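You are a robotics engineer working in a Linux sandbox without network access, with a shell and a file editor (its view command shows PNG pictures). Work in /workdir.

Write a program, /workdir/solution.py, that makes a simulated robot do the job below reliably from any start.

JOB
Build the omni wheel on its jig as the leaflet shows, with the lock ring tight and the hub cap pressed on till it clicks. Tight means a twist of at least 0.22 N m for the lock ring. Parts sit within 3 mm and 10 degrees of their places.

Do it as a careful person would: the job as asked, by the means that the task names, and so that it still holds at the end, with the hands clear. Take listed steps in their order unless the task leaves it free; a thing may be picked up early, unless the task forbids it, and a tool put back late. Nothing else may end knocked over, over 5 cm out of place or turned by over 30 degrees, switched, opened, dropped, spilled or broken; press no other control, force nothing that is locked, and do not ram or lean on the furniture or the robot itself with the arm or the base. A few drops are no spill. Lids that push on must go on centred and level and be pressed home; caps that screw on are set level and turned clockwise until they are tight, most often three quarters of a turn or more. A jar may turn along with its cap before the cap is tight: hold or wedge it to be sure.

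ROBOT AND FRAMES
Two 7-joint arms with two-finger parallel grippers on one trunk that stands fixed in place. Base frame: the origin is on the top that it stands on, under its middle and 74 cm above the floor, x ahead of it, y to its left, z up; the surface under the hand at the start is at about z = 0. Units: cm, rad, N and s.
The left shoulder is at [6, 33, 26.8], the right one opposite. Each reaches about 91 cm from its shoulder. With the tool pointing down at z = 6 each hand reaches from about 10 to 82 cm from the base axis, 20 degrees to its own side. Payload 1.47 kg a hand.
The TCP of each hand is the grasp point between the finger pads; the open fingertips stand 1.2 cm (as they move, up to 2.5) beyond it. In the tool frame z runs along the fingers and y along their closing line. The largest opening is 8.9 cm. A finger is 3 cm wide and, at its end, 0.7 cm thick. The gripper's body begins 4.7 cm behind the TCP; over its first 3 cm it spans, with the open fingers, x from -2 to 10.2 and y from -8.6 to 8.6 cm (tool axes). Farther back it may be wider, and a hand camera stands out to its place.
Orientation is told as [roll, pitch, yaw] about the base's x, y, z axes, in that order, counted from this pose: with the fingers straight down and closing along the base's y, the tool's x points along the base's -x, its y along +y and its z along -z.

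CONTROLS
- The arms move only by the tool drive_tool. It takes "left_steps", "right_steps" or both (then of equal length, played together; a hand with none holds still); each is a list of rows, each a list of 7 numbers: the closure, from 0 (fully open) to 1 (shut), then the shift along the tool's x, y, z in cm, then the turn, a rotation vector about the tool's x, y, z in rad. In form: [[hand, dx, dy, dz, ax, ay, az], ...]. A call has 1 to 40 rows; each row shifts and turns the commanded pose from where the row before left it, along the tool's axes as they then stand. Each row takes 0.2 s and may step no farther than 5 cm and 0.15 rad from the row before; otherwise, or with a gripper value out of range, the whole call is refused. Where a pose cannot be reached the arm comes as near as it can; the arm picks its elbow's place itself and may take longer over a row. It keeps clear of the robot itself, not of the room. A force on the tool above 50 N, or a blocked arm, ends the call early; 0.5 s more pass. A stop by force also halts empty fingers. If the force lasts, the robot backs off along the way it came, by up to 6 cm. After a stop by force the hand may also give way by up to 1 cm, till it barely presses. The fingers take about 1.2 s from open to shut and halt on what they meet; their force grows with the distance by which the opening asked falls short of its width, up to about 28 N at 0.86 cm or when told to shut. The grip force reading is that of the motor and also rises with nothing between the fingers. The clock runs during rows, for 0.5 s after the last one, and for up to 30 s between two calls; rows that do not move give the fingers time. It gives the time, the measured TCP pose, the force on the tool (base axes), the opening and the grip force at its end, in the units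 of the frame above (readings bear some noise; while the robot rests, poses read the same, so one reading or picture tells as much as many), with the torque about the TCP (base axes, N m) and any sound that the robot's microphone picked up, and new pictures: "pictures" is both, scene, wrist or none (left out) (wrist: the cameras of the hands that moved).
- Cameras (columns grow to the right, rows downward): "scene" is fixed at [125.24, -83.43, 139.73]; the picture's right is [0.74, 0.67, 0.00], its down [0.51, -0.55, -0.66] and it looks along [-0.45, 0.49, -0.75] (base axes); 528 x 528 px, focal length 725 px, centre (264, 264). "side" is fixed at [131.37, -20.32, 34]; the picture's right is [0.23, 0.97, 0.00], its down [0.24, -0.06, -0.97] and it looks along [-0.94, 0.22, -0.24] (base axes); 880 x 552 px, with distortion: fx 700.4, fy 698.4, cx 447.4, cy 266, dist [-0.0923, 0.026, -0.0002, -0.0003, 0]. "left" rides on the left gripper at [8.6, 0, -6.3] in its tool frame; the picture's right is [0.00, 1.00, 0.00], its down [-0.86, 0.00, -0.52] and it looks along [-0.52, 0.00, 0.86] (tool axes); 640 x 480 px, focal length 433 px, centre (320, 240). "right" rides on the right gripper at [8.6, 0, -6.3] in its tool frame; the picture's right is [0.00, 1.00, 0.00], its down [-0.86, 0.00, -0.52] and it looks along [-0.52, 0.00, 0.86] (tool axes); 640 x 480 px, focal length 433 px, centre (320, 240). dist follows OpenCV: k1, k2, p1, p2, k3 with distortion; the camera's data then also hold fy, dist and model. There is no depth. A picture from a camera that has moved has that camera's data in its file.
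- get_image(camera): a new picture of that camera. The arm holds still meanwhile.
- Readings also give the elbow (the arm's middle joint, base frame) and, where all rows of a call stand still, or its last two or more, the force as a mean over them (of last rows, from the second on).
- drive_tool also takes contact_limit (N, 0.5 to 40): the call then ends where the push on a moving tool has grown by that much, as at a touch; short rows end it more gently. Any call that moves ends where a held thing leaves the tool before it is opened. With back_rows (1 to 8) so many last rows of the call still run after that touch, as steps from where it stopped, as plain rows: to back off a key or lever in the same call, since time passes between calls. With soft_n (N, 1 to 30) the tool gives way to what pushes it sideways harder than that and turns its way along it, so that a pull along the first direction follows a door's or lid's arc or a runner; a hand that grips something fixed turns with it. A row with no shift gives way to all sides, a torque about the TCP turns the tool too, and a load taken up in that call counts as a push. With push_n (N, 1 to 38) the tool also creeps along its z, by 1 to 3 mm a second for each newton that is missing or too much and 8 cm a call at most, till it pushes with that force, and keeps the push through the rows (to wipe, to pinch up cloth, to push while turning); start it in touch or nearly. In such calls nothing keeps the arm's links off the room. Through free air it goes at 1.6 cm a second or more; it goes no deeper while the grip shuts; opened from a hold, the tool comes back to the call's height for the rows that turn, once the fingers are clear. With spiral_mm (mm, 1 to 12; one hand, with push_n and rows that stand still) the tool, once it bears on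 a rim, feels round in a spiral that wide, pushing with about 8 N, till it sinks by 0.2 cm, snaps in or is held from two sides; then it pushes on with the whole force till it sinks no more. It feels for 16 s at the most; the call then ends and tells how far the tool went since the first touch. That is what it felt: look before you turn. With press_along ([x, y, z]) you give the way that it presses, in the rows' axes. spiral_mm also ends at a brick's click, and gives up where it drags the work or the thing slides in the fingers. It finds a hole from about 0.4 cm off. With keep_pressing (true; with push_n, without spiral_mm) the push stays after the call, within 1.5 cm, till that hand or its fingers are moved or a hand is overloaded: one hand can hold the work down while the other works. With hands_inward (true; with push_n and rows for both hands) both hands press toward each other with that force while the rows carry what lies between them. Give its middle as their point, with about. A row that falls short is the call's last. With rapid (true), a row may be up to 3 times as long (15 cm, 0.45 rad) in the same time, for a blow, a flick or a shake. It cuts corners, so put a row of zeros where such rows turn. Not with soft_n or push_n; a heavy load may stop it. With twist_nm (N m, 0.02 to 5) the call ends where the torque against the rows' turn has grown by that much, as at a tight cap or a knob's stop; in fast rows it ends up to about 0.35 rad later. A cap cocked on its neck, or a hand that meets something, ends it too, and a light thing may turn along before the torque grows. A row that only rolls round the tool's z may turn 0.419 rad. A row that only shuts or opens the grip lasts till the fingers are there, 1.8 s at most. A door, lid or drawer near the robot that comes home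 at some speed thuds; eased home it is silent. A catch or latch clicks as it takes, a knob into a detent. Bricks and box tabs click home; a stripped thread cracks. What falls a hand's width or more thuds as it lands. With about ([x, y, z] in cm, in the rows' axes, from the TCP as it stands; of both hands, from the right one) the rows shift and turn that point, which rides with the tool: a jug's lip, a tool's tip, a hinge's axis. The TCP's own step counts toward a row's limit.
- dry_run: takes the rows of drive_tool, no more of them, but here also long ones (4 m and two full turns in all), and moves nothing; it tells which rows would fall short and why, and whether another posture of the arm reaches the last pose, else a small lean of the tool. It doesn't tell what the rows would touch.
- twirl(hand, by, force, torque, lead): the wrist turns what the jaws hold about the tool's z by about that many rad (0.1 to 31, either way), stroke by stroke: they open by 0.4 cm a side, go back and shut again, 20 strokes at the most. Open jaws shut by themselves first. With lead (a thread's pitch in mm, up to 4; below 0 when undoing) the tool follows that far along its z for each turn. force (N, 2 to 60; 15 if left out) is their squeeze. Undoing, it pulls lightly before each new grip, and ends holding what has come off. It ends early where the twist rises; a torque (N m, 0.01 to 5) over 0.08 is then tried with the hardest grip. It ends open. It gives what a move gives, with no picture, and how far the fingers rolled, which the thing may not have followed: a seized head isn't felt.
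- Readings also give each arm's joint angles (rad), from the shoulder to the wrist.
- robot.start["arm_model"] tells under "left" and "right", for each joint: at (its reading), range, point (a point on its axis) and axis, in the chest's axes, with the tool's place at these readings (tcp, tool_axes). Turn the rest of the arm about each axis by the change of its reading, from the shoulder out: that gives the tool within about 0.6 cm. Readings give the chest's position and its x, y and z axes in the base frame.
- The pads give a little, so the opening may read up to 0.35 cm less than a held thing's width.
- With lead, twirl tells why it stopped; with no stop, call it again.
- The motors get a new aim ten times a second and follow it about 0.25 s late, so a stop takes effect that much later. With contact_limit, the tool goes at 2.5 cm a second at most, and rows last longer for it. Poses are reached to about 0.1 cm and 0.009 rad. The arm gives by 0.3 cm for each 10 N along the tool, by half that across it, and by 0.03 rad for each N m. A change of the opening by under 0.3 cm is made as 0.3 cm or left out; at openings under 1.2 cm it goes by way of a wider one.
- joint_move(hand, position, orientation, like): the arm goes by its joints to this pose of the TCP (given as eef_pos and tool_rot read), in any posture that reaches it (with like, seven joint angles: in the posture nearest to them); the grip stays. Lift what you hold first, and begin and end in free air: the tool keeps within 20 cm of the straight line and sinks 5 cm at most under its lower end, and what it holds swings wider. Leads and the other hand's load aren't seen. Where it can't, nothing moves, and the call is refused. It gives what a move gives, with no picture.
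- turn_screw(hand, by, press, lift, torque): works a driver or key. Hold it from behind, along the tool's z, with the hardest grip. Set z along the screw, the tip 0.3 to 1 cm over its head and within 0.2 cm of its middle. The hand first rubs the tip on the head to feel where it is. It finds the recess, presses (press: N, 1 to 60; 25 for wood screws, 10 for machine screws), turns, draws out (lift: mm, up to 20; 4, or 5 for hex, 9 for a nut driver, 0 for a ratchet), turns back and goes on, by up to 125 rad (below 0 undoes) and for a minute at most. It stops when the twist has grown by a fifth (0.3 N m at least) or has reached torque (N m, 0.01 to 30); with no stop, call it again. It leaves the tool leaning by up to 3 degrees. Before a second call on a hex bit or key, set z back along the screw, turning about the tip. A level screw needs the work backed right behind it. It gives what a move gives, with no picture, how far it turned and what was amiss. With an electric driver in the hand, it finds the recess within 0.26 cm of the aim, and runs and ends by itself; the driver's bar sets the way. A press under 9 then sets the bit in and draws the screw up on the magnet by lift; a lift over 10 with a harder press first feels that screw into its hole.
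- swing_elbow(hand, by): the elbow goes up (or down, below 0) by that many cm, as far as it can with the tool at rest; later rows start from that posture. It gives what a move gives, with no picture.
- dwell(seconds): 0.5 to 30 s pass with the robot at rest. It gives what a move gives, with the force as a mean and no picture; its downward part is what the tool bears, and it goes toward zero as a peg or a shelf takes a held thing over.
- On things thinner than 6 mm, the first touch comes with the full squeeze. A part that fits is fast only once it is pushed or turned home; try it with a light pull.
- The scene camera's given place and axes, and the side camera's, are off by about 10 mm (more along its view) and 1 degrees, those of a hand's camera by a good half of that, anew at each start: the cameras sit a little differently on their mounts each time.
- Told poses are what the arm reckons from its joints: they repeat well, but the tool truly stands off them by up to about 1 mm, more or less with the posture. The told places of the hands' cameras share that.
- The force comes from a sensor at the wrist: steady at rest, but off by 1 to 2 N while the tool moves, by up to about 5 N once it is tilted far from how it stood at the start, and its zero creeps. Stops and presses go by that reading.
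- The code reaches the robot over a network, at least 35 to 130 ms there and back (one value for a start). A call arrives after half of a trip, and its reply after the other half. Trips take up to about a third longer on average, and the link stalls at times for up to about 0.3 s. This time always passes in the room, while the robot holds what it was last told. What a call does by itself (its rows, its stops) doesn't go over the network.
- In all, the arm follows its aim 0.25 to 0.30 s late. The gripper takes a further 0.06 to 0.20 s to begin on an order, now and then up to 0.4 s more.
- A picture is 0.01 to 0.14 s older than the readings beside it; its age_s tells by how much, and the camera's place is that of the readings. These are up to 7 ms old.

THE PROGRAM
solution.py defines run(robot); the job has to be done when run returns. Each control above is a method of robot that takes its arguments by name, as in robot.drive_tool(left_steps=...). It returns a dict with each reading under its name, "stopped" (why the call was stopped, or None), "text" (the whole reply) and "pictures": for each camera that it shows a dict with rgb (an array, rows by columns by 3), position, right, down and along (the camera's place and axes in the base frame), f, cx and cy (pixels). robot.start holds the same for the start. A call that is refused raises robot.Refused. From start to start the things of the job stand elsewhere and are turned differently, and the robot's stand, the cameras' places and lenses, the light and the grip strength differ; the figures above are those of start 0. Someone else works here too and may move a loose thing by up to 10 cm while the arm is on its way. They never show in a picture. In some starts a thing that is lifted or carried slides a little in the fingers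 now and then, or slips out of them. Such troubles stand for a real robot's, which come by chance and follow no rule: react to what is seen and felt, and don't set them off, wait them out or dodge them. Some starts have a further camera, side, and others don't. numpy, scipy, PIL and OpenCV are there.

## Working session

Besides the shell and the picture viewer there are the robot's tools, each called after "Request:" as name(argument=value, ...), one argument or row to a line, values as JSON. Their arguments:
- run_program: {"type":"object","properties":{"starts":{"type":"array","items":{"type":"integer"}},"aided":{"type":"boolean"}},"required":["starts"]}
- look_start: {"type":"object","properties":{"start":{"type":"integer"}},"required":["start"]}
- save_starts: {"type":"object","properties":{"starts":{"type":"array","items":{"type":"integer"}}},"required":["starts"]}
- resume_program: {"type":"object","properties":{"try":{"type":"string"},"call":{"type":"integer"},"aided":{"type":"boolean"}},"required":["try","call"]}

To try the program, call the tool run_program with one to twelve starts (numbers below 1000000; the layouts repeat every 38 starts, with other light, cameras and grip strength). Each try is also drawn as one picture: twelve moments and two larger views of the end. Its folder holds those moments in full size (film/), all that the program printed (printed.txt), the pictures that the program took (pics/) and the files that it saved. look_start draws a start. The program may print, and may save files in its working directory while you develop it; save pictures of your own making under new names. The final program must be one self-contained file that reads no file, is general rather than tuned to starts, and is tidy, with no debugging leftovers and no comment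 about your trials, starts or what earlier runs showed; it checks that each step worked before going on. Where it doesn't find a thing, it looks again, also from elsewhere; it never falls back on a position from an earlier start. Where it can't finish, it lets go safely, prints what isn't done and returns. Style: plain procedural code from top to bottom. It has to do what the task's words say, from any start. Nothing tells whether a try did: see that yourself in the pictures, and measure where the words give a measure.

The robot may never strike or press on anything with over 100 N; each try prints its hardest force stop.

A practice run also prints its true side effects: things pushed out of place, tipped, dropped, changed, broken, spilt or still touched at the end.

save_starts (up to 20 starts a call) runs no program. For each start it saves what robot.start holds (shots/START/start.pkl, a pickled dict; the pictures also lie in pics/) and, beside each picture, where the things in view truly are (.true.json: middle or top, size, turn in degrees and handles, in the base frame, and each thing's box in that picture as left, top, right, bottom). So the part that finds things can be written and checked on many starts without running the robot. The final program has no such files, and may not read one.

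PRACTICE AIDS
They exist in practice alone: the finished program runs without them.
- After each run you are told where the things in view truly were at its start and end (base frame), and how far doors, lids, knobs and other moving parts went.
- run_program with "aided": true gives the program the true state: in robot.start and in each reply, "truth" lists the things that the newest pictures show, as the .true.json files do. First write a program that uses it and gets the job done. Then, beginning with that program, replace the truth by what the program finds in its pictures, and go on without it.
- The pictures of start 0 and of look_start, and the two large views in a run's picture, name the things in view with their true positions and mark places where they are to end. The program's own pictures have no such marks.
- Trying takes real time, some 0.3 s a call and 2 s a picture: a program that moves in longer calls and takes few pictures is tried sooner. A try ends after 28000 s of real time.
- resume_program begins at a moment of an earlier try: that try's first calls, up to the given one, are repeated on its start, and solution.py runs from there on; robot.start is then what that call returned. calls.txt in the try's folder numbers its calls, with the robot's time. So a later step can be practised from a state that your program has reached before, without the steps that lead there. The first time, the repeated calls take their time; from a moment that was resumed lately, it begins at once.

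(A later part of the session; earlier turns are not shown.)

```bash
cd /workdir; sed -n 1270,1600p solution.py
```

```text
# ---------------------------------------------------------------- handling parts

PARTS = {"hub": 1, "grooved plate": 1, "roller": 6, "cover plate": 1, "lock ring": 1, "hub cap": 1}
# width in the fingers, opening round it, height of the fingertips over the part's origin, turn of the tool on it
GRIP = {"hub": (2.8, 5.4, 1.6, np.pi / 6), "grooved plate": (6.8, 8.2, 0.15, np.pi / 2),
        "roller": (2.67, 4.0, -0.3, 0.0), "cover plate": (4.28, 6.0, 0.55, 0.0),
        "lock ring": (4.55, 6.2, 0.25, 0.0), "hub cap": (2.76, 4.5, 0.4, 0.0)}
PLATE_BY_RIM = (4.8, 6.2, 0.3, np.pi / 2)  # leaning fingers reach the rim round the plate's hole with their corners
BY_SPOKE = (2.7, 4.6)  # the fingers close behind the head of a plate's spoke
# width and height of the band by which a part is gripped after a fall
ROUND = {"hub": (4.38, 0.6), "lock ring": (4.55, 0.56), "hub cap": (2.76, 0.56)}
# the greatest lean of the fingers with which a part can be built in
DIRECT = {"hub": 0.35, "grooved plate": 0.0, "roller": 0.45, "cover plate": 0.25, "lock ring": 0.0, "hub cap": 0.25}
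# heights of the part's origin where it first meets the wheel and where it comes to stand, and what it is aimed by
SEAT = {"hub": (JIG_POST, JIG_SEAT, "jig"), "grooved plate": (8.1, 3.7, "hub"),
        "roller": (5.3, 4.3, "grooved plate"), "cover plate": (8.1, 4.6, "grooved plate"),
        "lock ring": (8.1, 6.9, "cover plate"), "hub cap": (8.1, 8.0, "lock ring")}
HOME = {"lock ring": 6.0, "hub cap": 7.4}  # heights once screwed down or pressed on
STRUCK = {"grooved plate": "hub", "roller": "roller", "cover plate": "roller"}  # what a falling part may knock loose
PITCH = 0.15
TWIST = 0.35  # N m, safely above the 0.22 that counts as tight
ROLLER_DROP = 0.7  # the spokes keep the fingers from going lower
CANT = 0.22
HOVER = 9.0


def grip_of(kind, tilt):
    return PLATE_BY_RIM if kind == "grooved plate" and tilt else GRIP[kind]


def holds(kind, tilt):
    """Poses of the tool, in the part's frame, that grip it with the fingers leaning by this much."""
    width, _, tips, first = grip_of(kind, tilt)
    corner = 1.5 * np.sign(tilt)
    middling = np.clip(0.45 / np.tan(2 * abs(tilt) + 1e-6), -0.3, 1.2)  # keeps the line of contact well inside the pads
    lean = shift(x=-np.sign(tilt) * middling) @ leaning(tilt) @ shift(x=corner, z=-tip_reach(width))
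    step = SIXTH if kind == "cover plate" else PERIOD[kind] or np.pi / 6
    return [shift(z=tips, yaw=first + yaw) @ DOWN @ lean for yaw in np.arange(0, 2 * np.pi - 0.01, step)]


def spoke_holds(tilt):
    """Holds behind the head of a spoke, by which a plate that lies out of reach is drawn nearer."""
    corner = DOWN @ leaning(tilt) @ shift(x=1.5, z=-tip_reach(BY_SPOKE[0]))
    return [shift(yaw=(k + 0.5) * SIXTH) @ shift(x=5.5, z=0.12) @ corner for k in range(6)]


def upright_lean(load):
    """The lean of the tool at which a load so held stands upright."""
    return np.arctan2(load[0, 2], -load[2, 2])


def righting_holds(kind, pose):
    """Holds on a round part in any attitude; the closing line is level, so that leaning the tool turns it upright."""
    width, height = ROUND[kind]
    centre, axis = apply(pose, (0, 0, height)), pose[:3, 2]
    room = centre[2] - lowest(kind, pose) - 0.12
    deep = np.clip(room - 0.3, 0.3, 0.6)
    for yaw in COMPASS if abs(axis[2]) > 0.97 else np.arctan2(axis[1], axis[0]) + np.array([0, np.pi]):
        for lean in (0.0, 0.25, -0.25, 0.5, -0.5, 0.75, 1.05):
            overhang = (room - deep * np.cos(lean)) / max(abs(np.sin(lean)), 0.01)
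            pads = shift(x=np.sign(lean) * np.clip(1.5 - overhang, -0.3, 1.25), z=deep - tip_reach(width))
            hold = np.linalg.inv(pose) @ shift(*centre, yaw) @ DOWN @ leaning(lean) @ pads
            needed = upright_lean(np.linalg.inv(hold))
            left = abs(needed - np.clip(needed, -0.5, 1.05))
            yield 8 * max(left - 0.45, 0) + 6 * (left > 1.7) + 2 * abs(lean), (width, width + 1.7), [hold], False


def shifting_holds(kind, pose):
    """Holds that are only good for moving a round part to where there is more room.

    One on its side is taken by its two ends, one that lies flat under the wheel's rim with the edges of the pads.
    """
    middle, outward = middle_of(kind), out_from_under(pose[:3, 3])
    if abs(pose[2, 2]) < 0.5:
        length = 2 * middle[2]
        across = frame(rotation=spin(2, -np.pi / 2) @ spin(0, np.pi / 2)) @ shift(z=0.35 - tip_reach(length))
        for lean in (0.0, 0.3, -0.3, 0.6, -0.6):
            hold = shift(*middle, np.arctan2(pose[2, 1], pose[2, 0]) + lean) @ across
            yield 30 + 4 * abs(lean), (length, length + 1.7), [hold, hold @ shift(yaw=np.pi)], False
    elif outward is not None:
        width = ROUND[kind][0]
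        tips = shift(*apply(pose, middle), outward) @ shift(x=1.1, z=-0.3)
        hold = np.linalg.inv(pose) @ tips @ DOWN @ shift(z=-tip_reach(width))
        yield -9, (width, width + 1.7), [hold, hold @ shift(yaw=np.pi)], False


def grips(kind, pose):
    """The ways to take a part, the best first: (cost, width and opening, holds, whether it can be built in so held)."""
    if kind in ROUND and not resting(kind, pose) and (kind != "hub" or pose[2, 2] < 0.9):
        return sorted([*righting_holds(kind, pose), *shifting_holds(kind, pose)], key=lambda grip: grip[0])
    tilts = (0.0, 0.1, -0.1, 0.2, -0.2, 0.3, -0.3, 0.4, -0.4, 0.5, -0.5, 0.6, -0.6, 0.75, -0.75, 0.9, 1.05)
    most = DIRECT[kind] if resting(kind, pose) else -1.0
    ways = [(8 * abs(tilt), grip_of(kind, tilt)[:2], holds(kind, tilt), abs(tilt) <= most)
            for tilt in tilts if kind != "grooved plate" or not 0 < abs(tilt) < 0.45]
    if "plate" in kind and resting(kind, pose):
        ways += [(16 + 4 * tilt, BY_SPOKE, spoke_holds(tilt), False) for tilt in (0.45, 0.6, 0.75, 0.9, 1.05)]
    return ways


def seats(kind, cant=0.0):
    """The poses at which the part may be let go on the wheel; a roller and the hand may be canted toward the hub."""
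    _, height, under = SEAT[kind]
    base = BUILT[under][1]
    if kind == "roller":
        weight = np.exp(1j * SIXTH * np.arange(6))  # the loose plate tips if its load is more lopsided than one roller
        lopsided = np.abs(weight + sum(weight[k] for k in range(6) if ("roller", k) in BUILT))
        empty = [k for k in range(6) if ("roller", k) not in BUILT]
        empty = [k for k in empty if lopsided[k] < 1.1] or empty
        return [bay(k) @ frame((0, 0, ROLLER_DROP + 2.2 * cant), spin(0, -cant) @ spin(2, turn))
                for k in empty for turn in (0, np.pi)]
    return [shift(*base[:2, 3], height, heading(base) + yaw)
            for yaw in np.arange(0, 2 * np.pi - 0.01, PERIOD[kind] or np.pi / 12)]


def bay(k):
    plate = BUILT["grooved plate"][1]
    return shift(*plate[:2, 3], SEAT["roller"][1], heading(plate) + k * SIXTH) @ shift(x=ROLLER_ORBIT, yaw=np.pi / 2)


def way_down(hand, kind, hold, targets, height, ignore):
    """The easiest of these targets to bring a part down to from this far above: (cost, postures, target)."""
    extra = hand_balls(GRIP[kind][0] + 1.0, (kind, np.linalg.inv(hold)))
    ways = [[lift(target, z) @ target @ hold for z in (height, height / 2, 0)] for target in targets]
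    options = [(*posture(hand, way, extra, ignore, -0.5), target) for way, target in zip(ways, targets)]
    return min(options, key=lambda option: option[0])


def way_to_seat(hand, kind, hold):
    height = SEAT[kind][0] + (6 if kind in ("hub", "roller") else 4) - seats(kind)[0][2, 3]
    cost, postures, seat = way_down(hand, kind, hold, seats(kind), height, obstacles("built"))
    if postures is None and kind == "roller":
        cost, postures, seat = way_down(hand, kind, hold, seats(kind, CANT), height, obstacles("built"))
        cost += 3.5
    return cost, postures, seat


def approach(kind, pose, hold):
    """The tool's way to a grip: from above, then along the part's axis or, to a fallen round one, along the fingers."""
    fallen, step = kind in ROUND and not resting(kind, pose), HOVER / 2
    back = pose @ hold @ shift(z=-step) if fallen else pose @ shift(z=step) @ hold
    return shift(z=max(step, HOVER + (pose @ hold - back)[2, 3])) @ back, back, pose @ hold


def plan_grip(kind, pose, variety):
    """The best way to take the part: (hand, hold, width and opening, postures, whether it can be built in so held).

    With variety, ways that cost up to so much more get their chance too.
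    """
    furnish(kind, pose)
    passes = [[], obstacles("loose")]
    if not resting(kind, pose):
        under, low = ([name for name in obstacles("built") if ROOM[name][-1, 3] < level]
                      for level in (lowest(kind, pose) + 0.5, apply(pose, middle_of(kind))[2]))
        most = low + [name for name in obstacles("built") if name[1] != "hub"]
        passes = [under] + [some + obstacles("loose") for some in (under, low, most)]
    best = (np.inf, None)
    for ignore in passes:
        for price, jaws, options, buildable in grips(kind, pose):
            for hand in NOW["ready"] if price < best[0] else ():
                reached = [(*posture(hand, approach(kind, pose, hold), hand_balls(jaws[1]), ignore, -0.6), hold)
                           for hold in options]
                cost, postures, hold = min(reached, key=lambda option: option[0] + DICE.uniform(0, variety))
                if postures is not None:
                    onward = min(way_to_seat(hand, kind, hold)[0], 9) if buildable else 9 * resting(kind, pose)
                    cost += price + onward + DICE.uniform(0, variety) + (hand != NOW["busy"]) + NOW[hand]["setbacks"]
                    best = min(best, (cost, (hand, hold, jaws, postures, onward < 9)), key=lambda option: option[0])
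        if best[1]:
            NOW["busy"] = best[1][0]
            return best[1]
    raise Trouble("no hand reaches it")


def take(kind, guess, variety):
    """Looks at the part, grips it and lifts it, or only draws it nearer.

    Gives the hand and whether it can go straight on to the wheel.
    """
    hand, _, (_, wide), postures, _ = plan_grip(kind, guess, variety)
    travel(hand, postures, wide)
    first = look(hand)
    note(first)
    pose = locate(first, kind, guess)
    if pose is None:
        raise Trouble("it is not where it seemed to be")
    hand, hold, (width, wide), postures, direct = plan_grip(kind, pose, variety)
    travel(hand, postures, wide)
    glide(hand, shift(z=4.5) @ pose @ hold)
    second = look(hand)
    screens = hiding()
    pose, _ = fit_round([first, second], kind, pose, freedom(kind, 1.0, 1.0, 0.0, 0.2), screens, (14, 9, 5, 3, 2.5))
    for level in np.array([0.0, BOARD_TOP]) + ROLLER_R * (kind == "roller"):
        if abs(pose[2, 3] - level) < 0.4:
            pose = shift(z=level - pose[2, 3]) @ pose
    pose, share = fit([second], kind, pose, freedom(kind, 1.0, 0.0, 0.0, 0.2), screens, WIDE)
    if share < SURE[kind]:
        note(second)
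        SEEN[kind].append((2.0, guess))
        raise Trouble("it has been moved")
    goal = pose @ hold
    glide(hand, shift(z=4.5) @ goal)
    if glide(hand, goal, contact_limit=5) and tool(hand)[2, 3] > goal[2, 3] + 0.3:
        raise Trouble("the fingers met something")
    set_jaws(hand, width - 1.3)
    if (width, wide) == BY_SPOKE:
        draw_nearer(hand, kind, pose)
        return hand, False
    shot = look(hand)
    pose, share = fit([shot], kind, pose, freedom(kind, 0.5, 0.0, 0.0, 0.1), screens, WIDE)
    if abs(opening(hand) - width) > 0.35 or share < 0.8 * SURE[kind]:
        raise Trouble("the grip is not right")
    forget(kind, pose)
    NOW[hand]["load"] = (kind, np.linalg.inv(tool(hand)) @ pose)
    NOW[hand]["gripped"] = (NOW[hand]["load"][1], *seen_in_hand(hand, shot))
    NOW["origin"] = pose
    rise(hand, HOVER)
    return hand, direct


def draw_nearer(hand, kind, pose):
    """Drags a plate along the table by the head of a spoke, behind which the fingers have closed."""
    forget(kind, pose)
    NOW[hand]["load"] = (kind, np.linalg.inv(tool(hand)) @ pose)
    glide(hand, shift(*apply(shift(yaw=heading(tool(hand) @ DOWN)), (7, 0, 0))) @ tool(hand), contact_limit=6)
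    remember(kind, let_go(hand, HOVER))


def seen_in_hand(hand, shot, enough=0.0):
    """The load's pose in the tool's frame as the picture shows it, and how well it shows.

    It is looked for further along the pads until enough of its outline shows.
    """
    kind, load = NOW[hand]["load"]
    slack = [0.5, 0.05, 0.5, 0.01, 0.2, 0.01]
    best = fit([shot], kind, tool(hand) @ load, slack, (), (5, 3, 2.5), about=tool(hand))
    for _ in range(60):
        if best[1] < enough:
            slid = tool(hand) @ nudge(DICE.uniform((-0.4, 0, -0.3, 0, -0.15, 0), (0.4, 0, 1.0, 0, 0.15, 0)))
            best = max(best, fit([shot], kind, slid @ load, slack, (), WIDE, about=slid), key=lambda item: item[1])
    return np.linalg.inv(tool(hand)) @ best[0], best[1]


def check_load(hand, shot):
    """Corrects the load's pose by what it has slid since it was gripped; gives the tool's pose in the part's frame.

    A picture tells little along the line of sight, so a change along it counts as a slide downward as far as it can.
    """
    kind, (load, before, usual) = NOW[hand]["load"][0], NOW[hand]["gripped"]
    after, share = seen_in_hand(hand, shot, 0.8 * usual)
    if share < 0.62 * usual:
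        raise Trouble("it has shifted in the fingers")
    change = between(before, after)
    sight = apply(np.linalg.inv(before), EYE[:3, 3])
    sight /= np.linalg.norm(sight)
    change[:3] -= sight * np.clip(change[:2] @ sight[:2] / (sight[:2] @ sight[:2]), -0.35, 0.35)
    change[3:] *= np.linalg.norm(change[3:]) > (0.12 if kind in ("roller", "hub cap") else 0.05)
    NOW[hand]["load"] = (kind, load @ nudge(change))
    return np.linalg.inv(load @ nudge(change))


def load_at(hand):
    return tool(hand) @ NOW[hand]["load"][1]


def let_go(hand, height):
    kind, pose = NOW[hand]["load"][0], load_at(hand)
    set_jaws(hand, opening(hand) + (0.75 if kind == "roller" else 1.1))
    NOW[hand]["load"] = None
    glide(hand, lift(pose, height) @ NOW[hand]["aim"])
    return pose


def put_down(hand):
    """Lowers the held part till it stands and lets go of it."""
    kind = NOW[hand]["load"][0]
    for height, pace, force in ((1.5, 0.5, 4), (-0.4, 0.2, 3)):
        if glide(hand, shift(z=height - lowest(kind, load_at(hand))) @ tool(hand), pace=pace, contact_limit=force):
            break
    remember(kind, let_go(hand, 0.15))
    if opening(hand) > 7:  # a finger wedges between the grooved plate's spokes, and a small lean frees it
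        upright, tips = NOW[hand]["aim"], shift(z=tip_reach(opening(hand)))
        glide(hand, upright @ tips @ leaning(0.15) @ np.linalg.inv(tips))
        glide(hand, upright)
    glide(hand, lift(SEEN[kind][-1][1], HOVER) @ NOW[hand]["aim"])


def free_spots(kind, here):
    """Free spots between things that are known to stand on the table, the handiest first."""
    furnish(sure=0.7)
    jig = BUILT["jig"][1]
    marks = [NOW["origin"], jig, shift(14, -33), shift(14, 33)]
    marks += [pose for seen in SEEN.values() for score, pose in seen if score > 1.8]
    spots = DICE.dirichlet(np.full(len(marks), 1.5 / len(marks)), 600) @ np.array([mark[:3, 3] for mark in marks])
    spots[:, 2] = 0.5
    gaps = [gap_to(faces, spots[:, None], 0) - 4 * (name in ("leaflet", *HANDS)) for name, faces in ROOM.items()]
    spare = np.min(gaps + [np.linalg.norm(spots, axis=1) - 12], 0) - radius_of(kind)
    cost = cdist(spots, [jig[:3, 3], here[:3, 3]]) @ (1, 0.3) + 8 * np.maximum(4 - spare, 0)
    furnish()
    chosen = []
    for i in np.argsort(cost):
        if spare[i] > 0.8 and all(np.linalg.norm(spots[i, :2] - other) > 2.5 for other in chosen):
            chosen.append(spots[i, :2])
    return chosen[:40]


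def set_aside(hand):
    """Stands the held part, as nearly upright as may be, on a free spot from which a hand can bring it to the wheel."""
    kind, load = NOW[hand]["load"]
    hold, plain = np.linalg.inv(load), holds(kind, 0.0)[0]
    lean = upright_lean(load) if abs(load[1, 2]) < 0.9 else 0.0  # held by its ends, it stays on its side
    if abs(lean - np.clip(lean, -0.5, 1.05)) > 1.8:  # it can't even be stood on its edge, so it is laid down flat
        lean = wrap(lean + np.pi)
    spots = free_spots(kind, load_at(hand))
    builders = [other for other in NOW["ready"] if way_to_seat(other, kind, plain)[0] < 7]
    for lean in dict.fromkeys(np.clip(lean, [-0.75, -0.5, -0.3], [1.05, 0.85, 0.6])):
        rest = DOWN @ leaning(lean) @ load
        rest[:3, 3] = 0
        fingers = apply(rest @ hold, np.vstack(finger_shapes(opening(hand))))
        rest[2, 3] = -min(lowest(kind, rest), fingers[:, 2].min())
        for x, y in spots:
            targets = [shift(x, y, 0, yaw) @ rest for yaw in COMPASS]
            cost, postures, target = way_down(hand, kind, hold, targets, HOVER, ())
            uprights = [shift(x, y, ROLLER_R * (kind == "roller"), heading(target) + yaw) for yaw in (0, np.pi)]
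            onward = (way_down(other, kind, plain, uprights, HOVER, ())[0] for other in builders)
            if cost < 3 + 3 * abs(lean) and any(price < 3.5 for price in onward):
                travel(hand, postures)
                glide(hand, shift(z=3.8) @ target @ hold)
                return put_down(hand)
    raise Trouble("there is no free spot for it")
```

```bash
cd /workdir; sed -n 1600,1900p solution.py
```

```text
def retrieve(kind, guess, variety):
    """Finds a part that has fallen or lies askew and, unless it stands well on the table, stands it there."""
    pose = examine(kind, guess)
    forget(kind, pose)
    remember(kind, pose)
    if resting(kind, pose):
        return
    hand, hold, (width, wide), postures, _ = plan_grip(kind, pose, variety)
    ROOM["loose", kind] = prism(pose, corners_of(kind))
    travel(hand, postures, wide)
    if not glide(hand, tool_at(hand, postures[1]), contact_limit=5):
        glide(hand, pose @ hold, pace=0.25, contact_limit=4)
    if np.linalg.norm(between(tool(hand), pose @ hold)[:3]) > 1.5:
        raise Trouble("the fingers met something")
    set_jaws(hand, width - 1.3)
    if abs(opening(hand) - width) > 0.4:
        raise Trouble("the grip is not right")
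    forget(kind, pose)
    NOW[hand]["load"] = (kind, np.linalg.inv(tool(hand)) @ pose)
    hold, axis = np.linalg.inv(NOW[hand]["load"][1]), BUILT["hub" if "hub" in BUILT else "jig"][1]
    outward = out_from_under(pose[:3, 3])
    if apart(pose, axis) < 1.2 and pose[2, 2] > 0.7 and kind != "roller":  # cocked, it would draw the hub up with it
        glide(hand, shift(*axis[:2, 3], pose[2, 3] + 0.4, heading(pose)) @ hold, contact_limit=8)
    elif "plate" in kind and pose[2, 2] < 0.7:
        glide(hand, pose @ shift(z=1.5) @ hold, contact_limit=8)
    elif outward is not None:
        glide(hand, shift(*apply(shift(yaw=outward), (9.5 - apart(pose, axis), 0, 0.3))) @ tool(hand), contact_limit=8)
    if glide(hand, shift(z=HOVER + 1) @ tool(hand), contact_limit=12):
        remember(kind, let_go(hand, 3))
        raise Trouble("it is caught on something")
    set_aside(hand)


# ---------------------------------------------------------------- building

def remeasure(shots, name, extra=()):
    """Measures a part on the jig anew; the hub and the plates have some play and may have turned."""
    kind, pose = BUILT[name]
    screens, slack = hiding(name) + list(extra), freedom(kind, 0.3, 0.0, 0.0, 0.1)
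    best = (0.6 * SURE[kind], pose)
    for turn in (0.0, 0.06, -0.06, 0.12, -0.12) if PERIOD[kind] == SIXTH else (0.0,):
        found, share = fit(shots, kind, pose @ shift(yaw=turn), slack, screens, (7, 4, 3, 2.5))
        if share > best[0] and apart(found, pose) < 0.35:
            best = (share + 0.05, found)
    BUILT[name] = (kind, best[1])
    for k in range(6):
        if ("roller", k) in BUILT:
            BUILT["roller", k] = ("roller", bay(k))


def go_over_seat(hand, kind, hold):
    furnish()
    _, postures, seat = way_to_seat(hand, kind, hold)
    if postures is None:
        raise Blocked("the hand can't reach the seat")
    travel(hand, postures)
    return seat


def bring(hand):
    """Carries the held part to its seat and lowers it till it stands. Gives the seat."""
    kind, load = NOW[hand]["load"]
    mouth, height, under = SEAT[kind]
    seat = go_over_seat(hand, kind, np.linalg.inv(load))
    for _ in range(3):
        shot = look(hand)
        hold = check_load(hand, shot)
        remeasure([shot], under, pieces(kind, load_at(hand), 1.05))
        seat = min(seats(kind) + seats(kind, CANT), key=lambda other: np.linalg.norm(between(seat, other)))
        above = shift(z=mouth + 0.7 - seat[2, 3]) @ seat
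        glide(hand, above @ hold, contact_limit=8)
        hold = check_load(hand, look(hand))
        glide(hand, above @ hold, contact_limit=8)
        if kind == "roller":
            glide(hand, seat @ hold, pace=0.3, contact_limit=4)
        else:
            glide(hand, shift(z=-0.4) @ seat @ hold, pace=0.25, contact_limit=4)
            if load_at(hand)[2, 3] > height + (0.2 if kind == "lock ring" else 0.45):
                press(hand, 6, spiral_mm=4)
        if kind == "lock ring" and load_at(hand)[2, 3] < height - 0.3:
            NOW[hand]["load"] = (kind, turned_over(kind, NOW[hand]["load"][1]))
            raise Trouble("the thread doesn't take it this way up")
        if load_at(hand)[2, 3] < seat[2, 3] + (0.2 if kind == "roller" else 0.45):
            return seat
        rise(hand, mouth + 4 - load_at(hand)[2, 3])
    raise Trouble("it doesn't go on")


def press(hand, force, **options):
    down = tool(hand)[:3, :3].T @ [0, 0, -1]
    drive(hand, [[NOW[hand]["closure"]] + [0.0] * 6] * 6, push_n=force, press_along=down.tolist(), **options)


def judge(shots, name, kind, seat):
    """Where the pictures show the part near its seat (None if they don't), and whether it is home."""
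    slack = freedom(kind, 0.5, 0.5, 0.1 * (kind != "hub cap"), 0.1)  # the cap is too round to show a lean
    pose, share = fit(shots, kind, seat, slack, hiding(name), (12, 7, 4, 3, 2.5))
    if share < 0.6 * SURE[kind]:
        return None, False
    off = between(seat, pose)
    return pose, np.linalg.norm(off[:2]) < 0.35 and off[2] + 1.5 * np.linalg.norm(off[3:5]) < 0.3 and abs(off[5]) < 0.2


def inspect(kind):
    """Looks over the wheel from three sides and notes which parts of this kind are home, and which lie askew on it."""
    _, height, under = SEAT[kind]
    height = HOME.get(kind, height)
    shots = views_round((*BUILT[under][1][:2, 3], height + 1), 20)
    if kind == "roller":
        remeasure(shots, under)
    base = BUILT[under][1]
    on_axis = shift(*base[:2, 3], height, heading(base))
    spots = {(kind, k): bay(k) for k in range(6)} if kind == "roller" else {kind: on_axis}
    for name, seat in spots.items():
        pose, home = judge(shots, name, kind, seat)
        was_home = BUILT.pop(name, None)
        if home:
            BUILT[name] = (kind, seat if kind == "roller" else shift(*pose[:2, 3], height, heading(pose)))
        elif was_home or pose is not None:
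            remember(kind, seat)


def screw_on(hand, seat):
    """Runs the lock ring down in long strokes and tightens it; tells whether it came tight."""
    width, hold = GRIP["lock ring"][0], holds("lock ring", 0.0)[0]
    set_jaws(hand, width + 1.2)
    if not NOW[hand]["load"]:
        seat = go_over_seat(hand, "lock ring", hold)
        glide(hand, seat @ hold)
    NOW[hand]["load"] = None
    rolls = np.linspace(-2.8, 2.8, 15)
    sweep = np.c_[np.tile(joints(hand)[:6], (len(rolls), 1)), SIDE[hand] * rolls]
    make_room(hand, sweep)
    barred = rolls[leeway(hand, sweep, hand_balls(width + 1.2), obstacles("built")) < 0.3]
    first = barred[barred < roll(hand)].max(initial=-3.2) + 0.4
    last = barred[barred > roll(hand)].min(initial=3.2) - 0.4

    def roll_to(angle, **options):
        turn = angle - roll(hand)
        steps = int(abs(turn) / 0.4) + 1
        rows = [[NOW[hand]["closure"], 0, 0, 0, 0, 0, turn / steps] for _ in range(steps)]
        lead = PITCH * turn / (2 * np.pi) if options else 0.0
        rows.insert(steps // 2, [NOW[hand]["closure"], 0, 0, lead, 0, 0, 0])
        NOW[hand]["aim"] = NOW[hand]["aim"] @ shift(z=lead, yaw=turn)
        return drive(hand, rows, **options)

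    def new_grip(angle):
        set_jaws(hand, width + 1.2)
        roll_to(angle)
        glide(hand, shift(*seat[:2, 3], HOME["lock ring"] + 0.15, heading(NOW[hand]["aim"] @ DOWN)) @ hold)

    left = 2 * np.pi * ((seat[2, 3] - HOME["lock ring"]) / PITCH - 0.6)
    while left > 0.1 and last - first > 1:
        new_grip(first)
        set_jaws(hand, width - 1.3)
        if roll_to(min(last, first + left), twist_nm=0.2):
            break
        left -= last - first
    for _ in range(8):
        new_grip((first + last) / 2)
        stopped = order("twirl", hand=hand, by=6.3, force=20, torque=TWIST, lead=10 * PITCH)
        if "rose to the torque" in str(stopped):
            break
    set_jaws(hand, width + 1.6)
    rise(hand, 6)
    return "rose to the torque" in str(stopped)


def tighten(hand, seat):
    """Screws the lock ring on and gives its pose. It isn't pulled at, for the whole wheel might come with it.

    Only a ring that spins freely on the cover plate is given up as loose: it lies the wrong way up.
    """
    for _ in range(3):
        try:
            tight = screw_on(hand, seat)
            inspect("lock ring")
            if count("lock ring"):
                return BUILT["lock ring"][1] if tight else turned_over(*BUILT.pop("lock ring"))
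        except Trouble as trouble:
            print(f"lock ring: {trouble}")
            recover()
    raise Trouble("the lock ring doesn't come tight on its seat")


def press_on(hand, seat):
    """Presses the hub cap home, in the fingers first and then, if it hasn't clicked, with their tips."""
    for force in (10, 16):
        if "snap" not in NOW["heard"]:
            press(hand, force)
    let_go(hand, 6)
    if "snap" not in NOW["heard"]:
        set_jaws(hand, 0.0)
        tips = shift(*seat[:2, 3], seat[2, 3] + CAP_HIGH + tip_reach(0.0), heading(tool(hand) @ DOWN)) @ DOWN
        glide(hand, shift(z=1.0) @ tips)
        glide(hand, shift(z=-1.0) @ tips, pace=0.25, contact_limit=4)
        press(hand, 30)
        rise(hand, 6)
    if "snap" in NOW["heard"]:
        BUILT["hub cap"] = ("hub cap", shift(*seat[:2, 3], HOME["hub cap"]))


def build_in(hand):
    """Puts the held part on its seat and gives the seat. The lock ring stays in the fingers, to be screwed on."""
    kind, NOW["heard"] = NOW[hand]["load"][0], ""
    seat = bring(hand)
    if kind == "hub cap":
        press_on(hand, seat)
    elif kind != "lock ring":
        let_go(hand, 6)
    return seat


def recover():
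    """Leaves both hands empty and above the things on the table."""
    for hand in HANDS:
        for step in (set_aside, put_down):
            if NOW[hand]["load"] and opening(hand) > OPEN * (1 - NOW[hand]["closure"]) + 0.6:
                with contextlib.suppress(Trouble):
                    rise(hand, max(0.1, 10 - load_at(hand)[2, 3]))
                    step(hand)
        if NOW[hand]["load"]:
            remember(NOW[hand]["load"][0], frame((*load_at(hand)[:2, 3], ASKEW), load_at(hand)[:3, :3]))
            NOW[hand]["load"] = None
            order("dwell", seconds=2)
        if tool(hand)[2, 3] < 11:
            with contextlib.suppress(Trouble):
                set_jaws(hand, min(OPEN, opening(hand) + 1))
                rise(hand, 13 - tool(hand)[2, 3])


def count(kind):
    return sum(other == kind for other, _ in BUILT.values())


def due():
    """The kinds of part that are still to go on, in their order."""
    return [kind for kind, number in PARTS.items() if count(kind) < number]


def mount(kind):
    """Fetches one part of this kind and builds it in, trying again where a step fails."""
    before = count(kind)
    for hand in HANDS:
        NOW[hand]["setbacks"] = 0
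    for attempt, guess in zip(range(24), places(kind)):
        direct, seat = False, None
        try:
            if resting(kind, guess):
                hand, direct = take(kind, guess, 0.3 * attempt)
                if direct:
                    seat = build_in(hand)
                elif NOW[hand]["load"]:
                    set_aside(hand)
            else:
                retrieve(kind, guess, 0.3 * attempt)
                if kind in STRUCK:
                    inspect(STRUCK[kind])
        except Trouble as trouble:
            print(f"{kind}: {trouble}")
            if isinstance(trouble, Blocked):
                NOW[NOW["busy"]]["setbacks"] += 5
                SEEN[kind].append((1.0, guess))
            else:
                doubt(kind, guess)
            recover()
        if kind == "lock ring" and seat is not None:
            seat = tighten(hand, seat)
        elif kind != "lock ring" and direct and count(kind) == before:
            inspect(kind)
        if count(kind) > before:
            SEEN[kind] = [(score, pose) for score, pose in SEEN[kind] if kind == "roller" and resting(kind, pose)]
        elif seat is not None:
            print(f"{kind}: it isn't home")
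            remember(kind, seat)
        if count(kind) > before or due()[0] != kind:
            return
    raise Trouble(f"the {kind} could not be put on")


def run(robot):
    try:
        survey(robot)
        for _ in range(3 * sum(PARTS.values())):
            if due():
                mount(due()[0])
    except Trouble as trouble:
        print(f"Stopped: {trouble}.")
    recover()
    for hand in HANDS:
        if tool(hand)[2, 3] < 20:
            with contextlib.suppress(Trouble):
                rise(hand, 22 - tool(hand)[2, 3])
    print(f"Not put on: {', '.join(due())}." if due() else "The wheel is built.")
```

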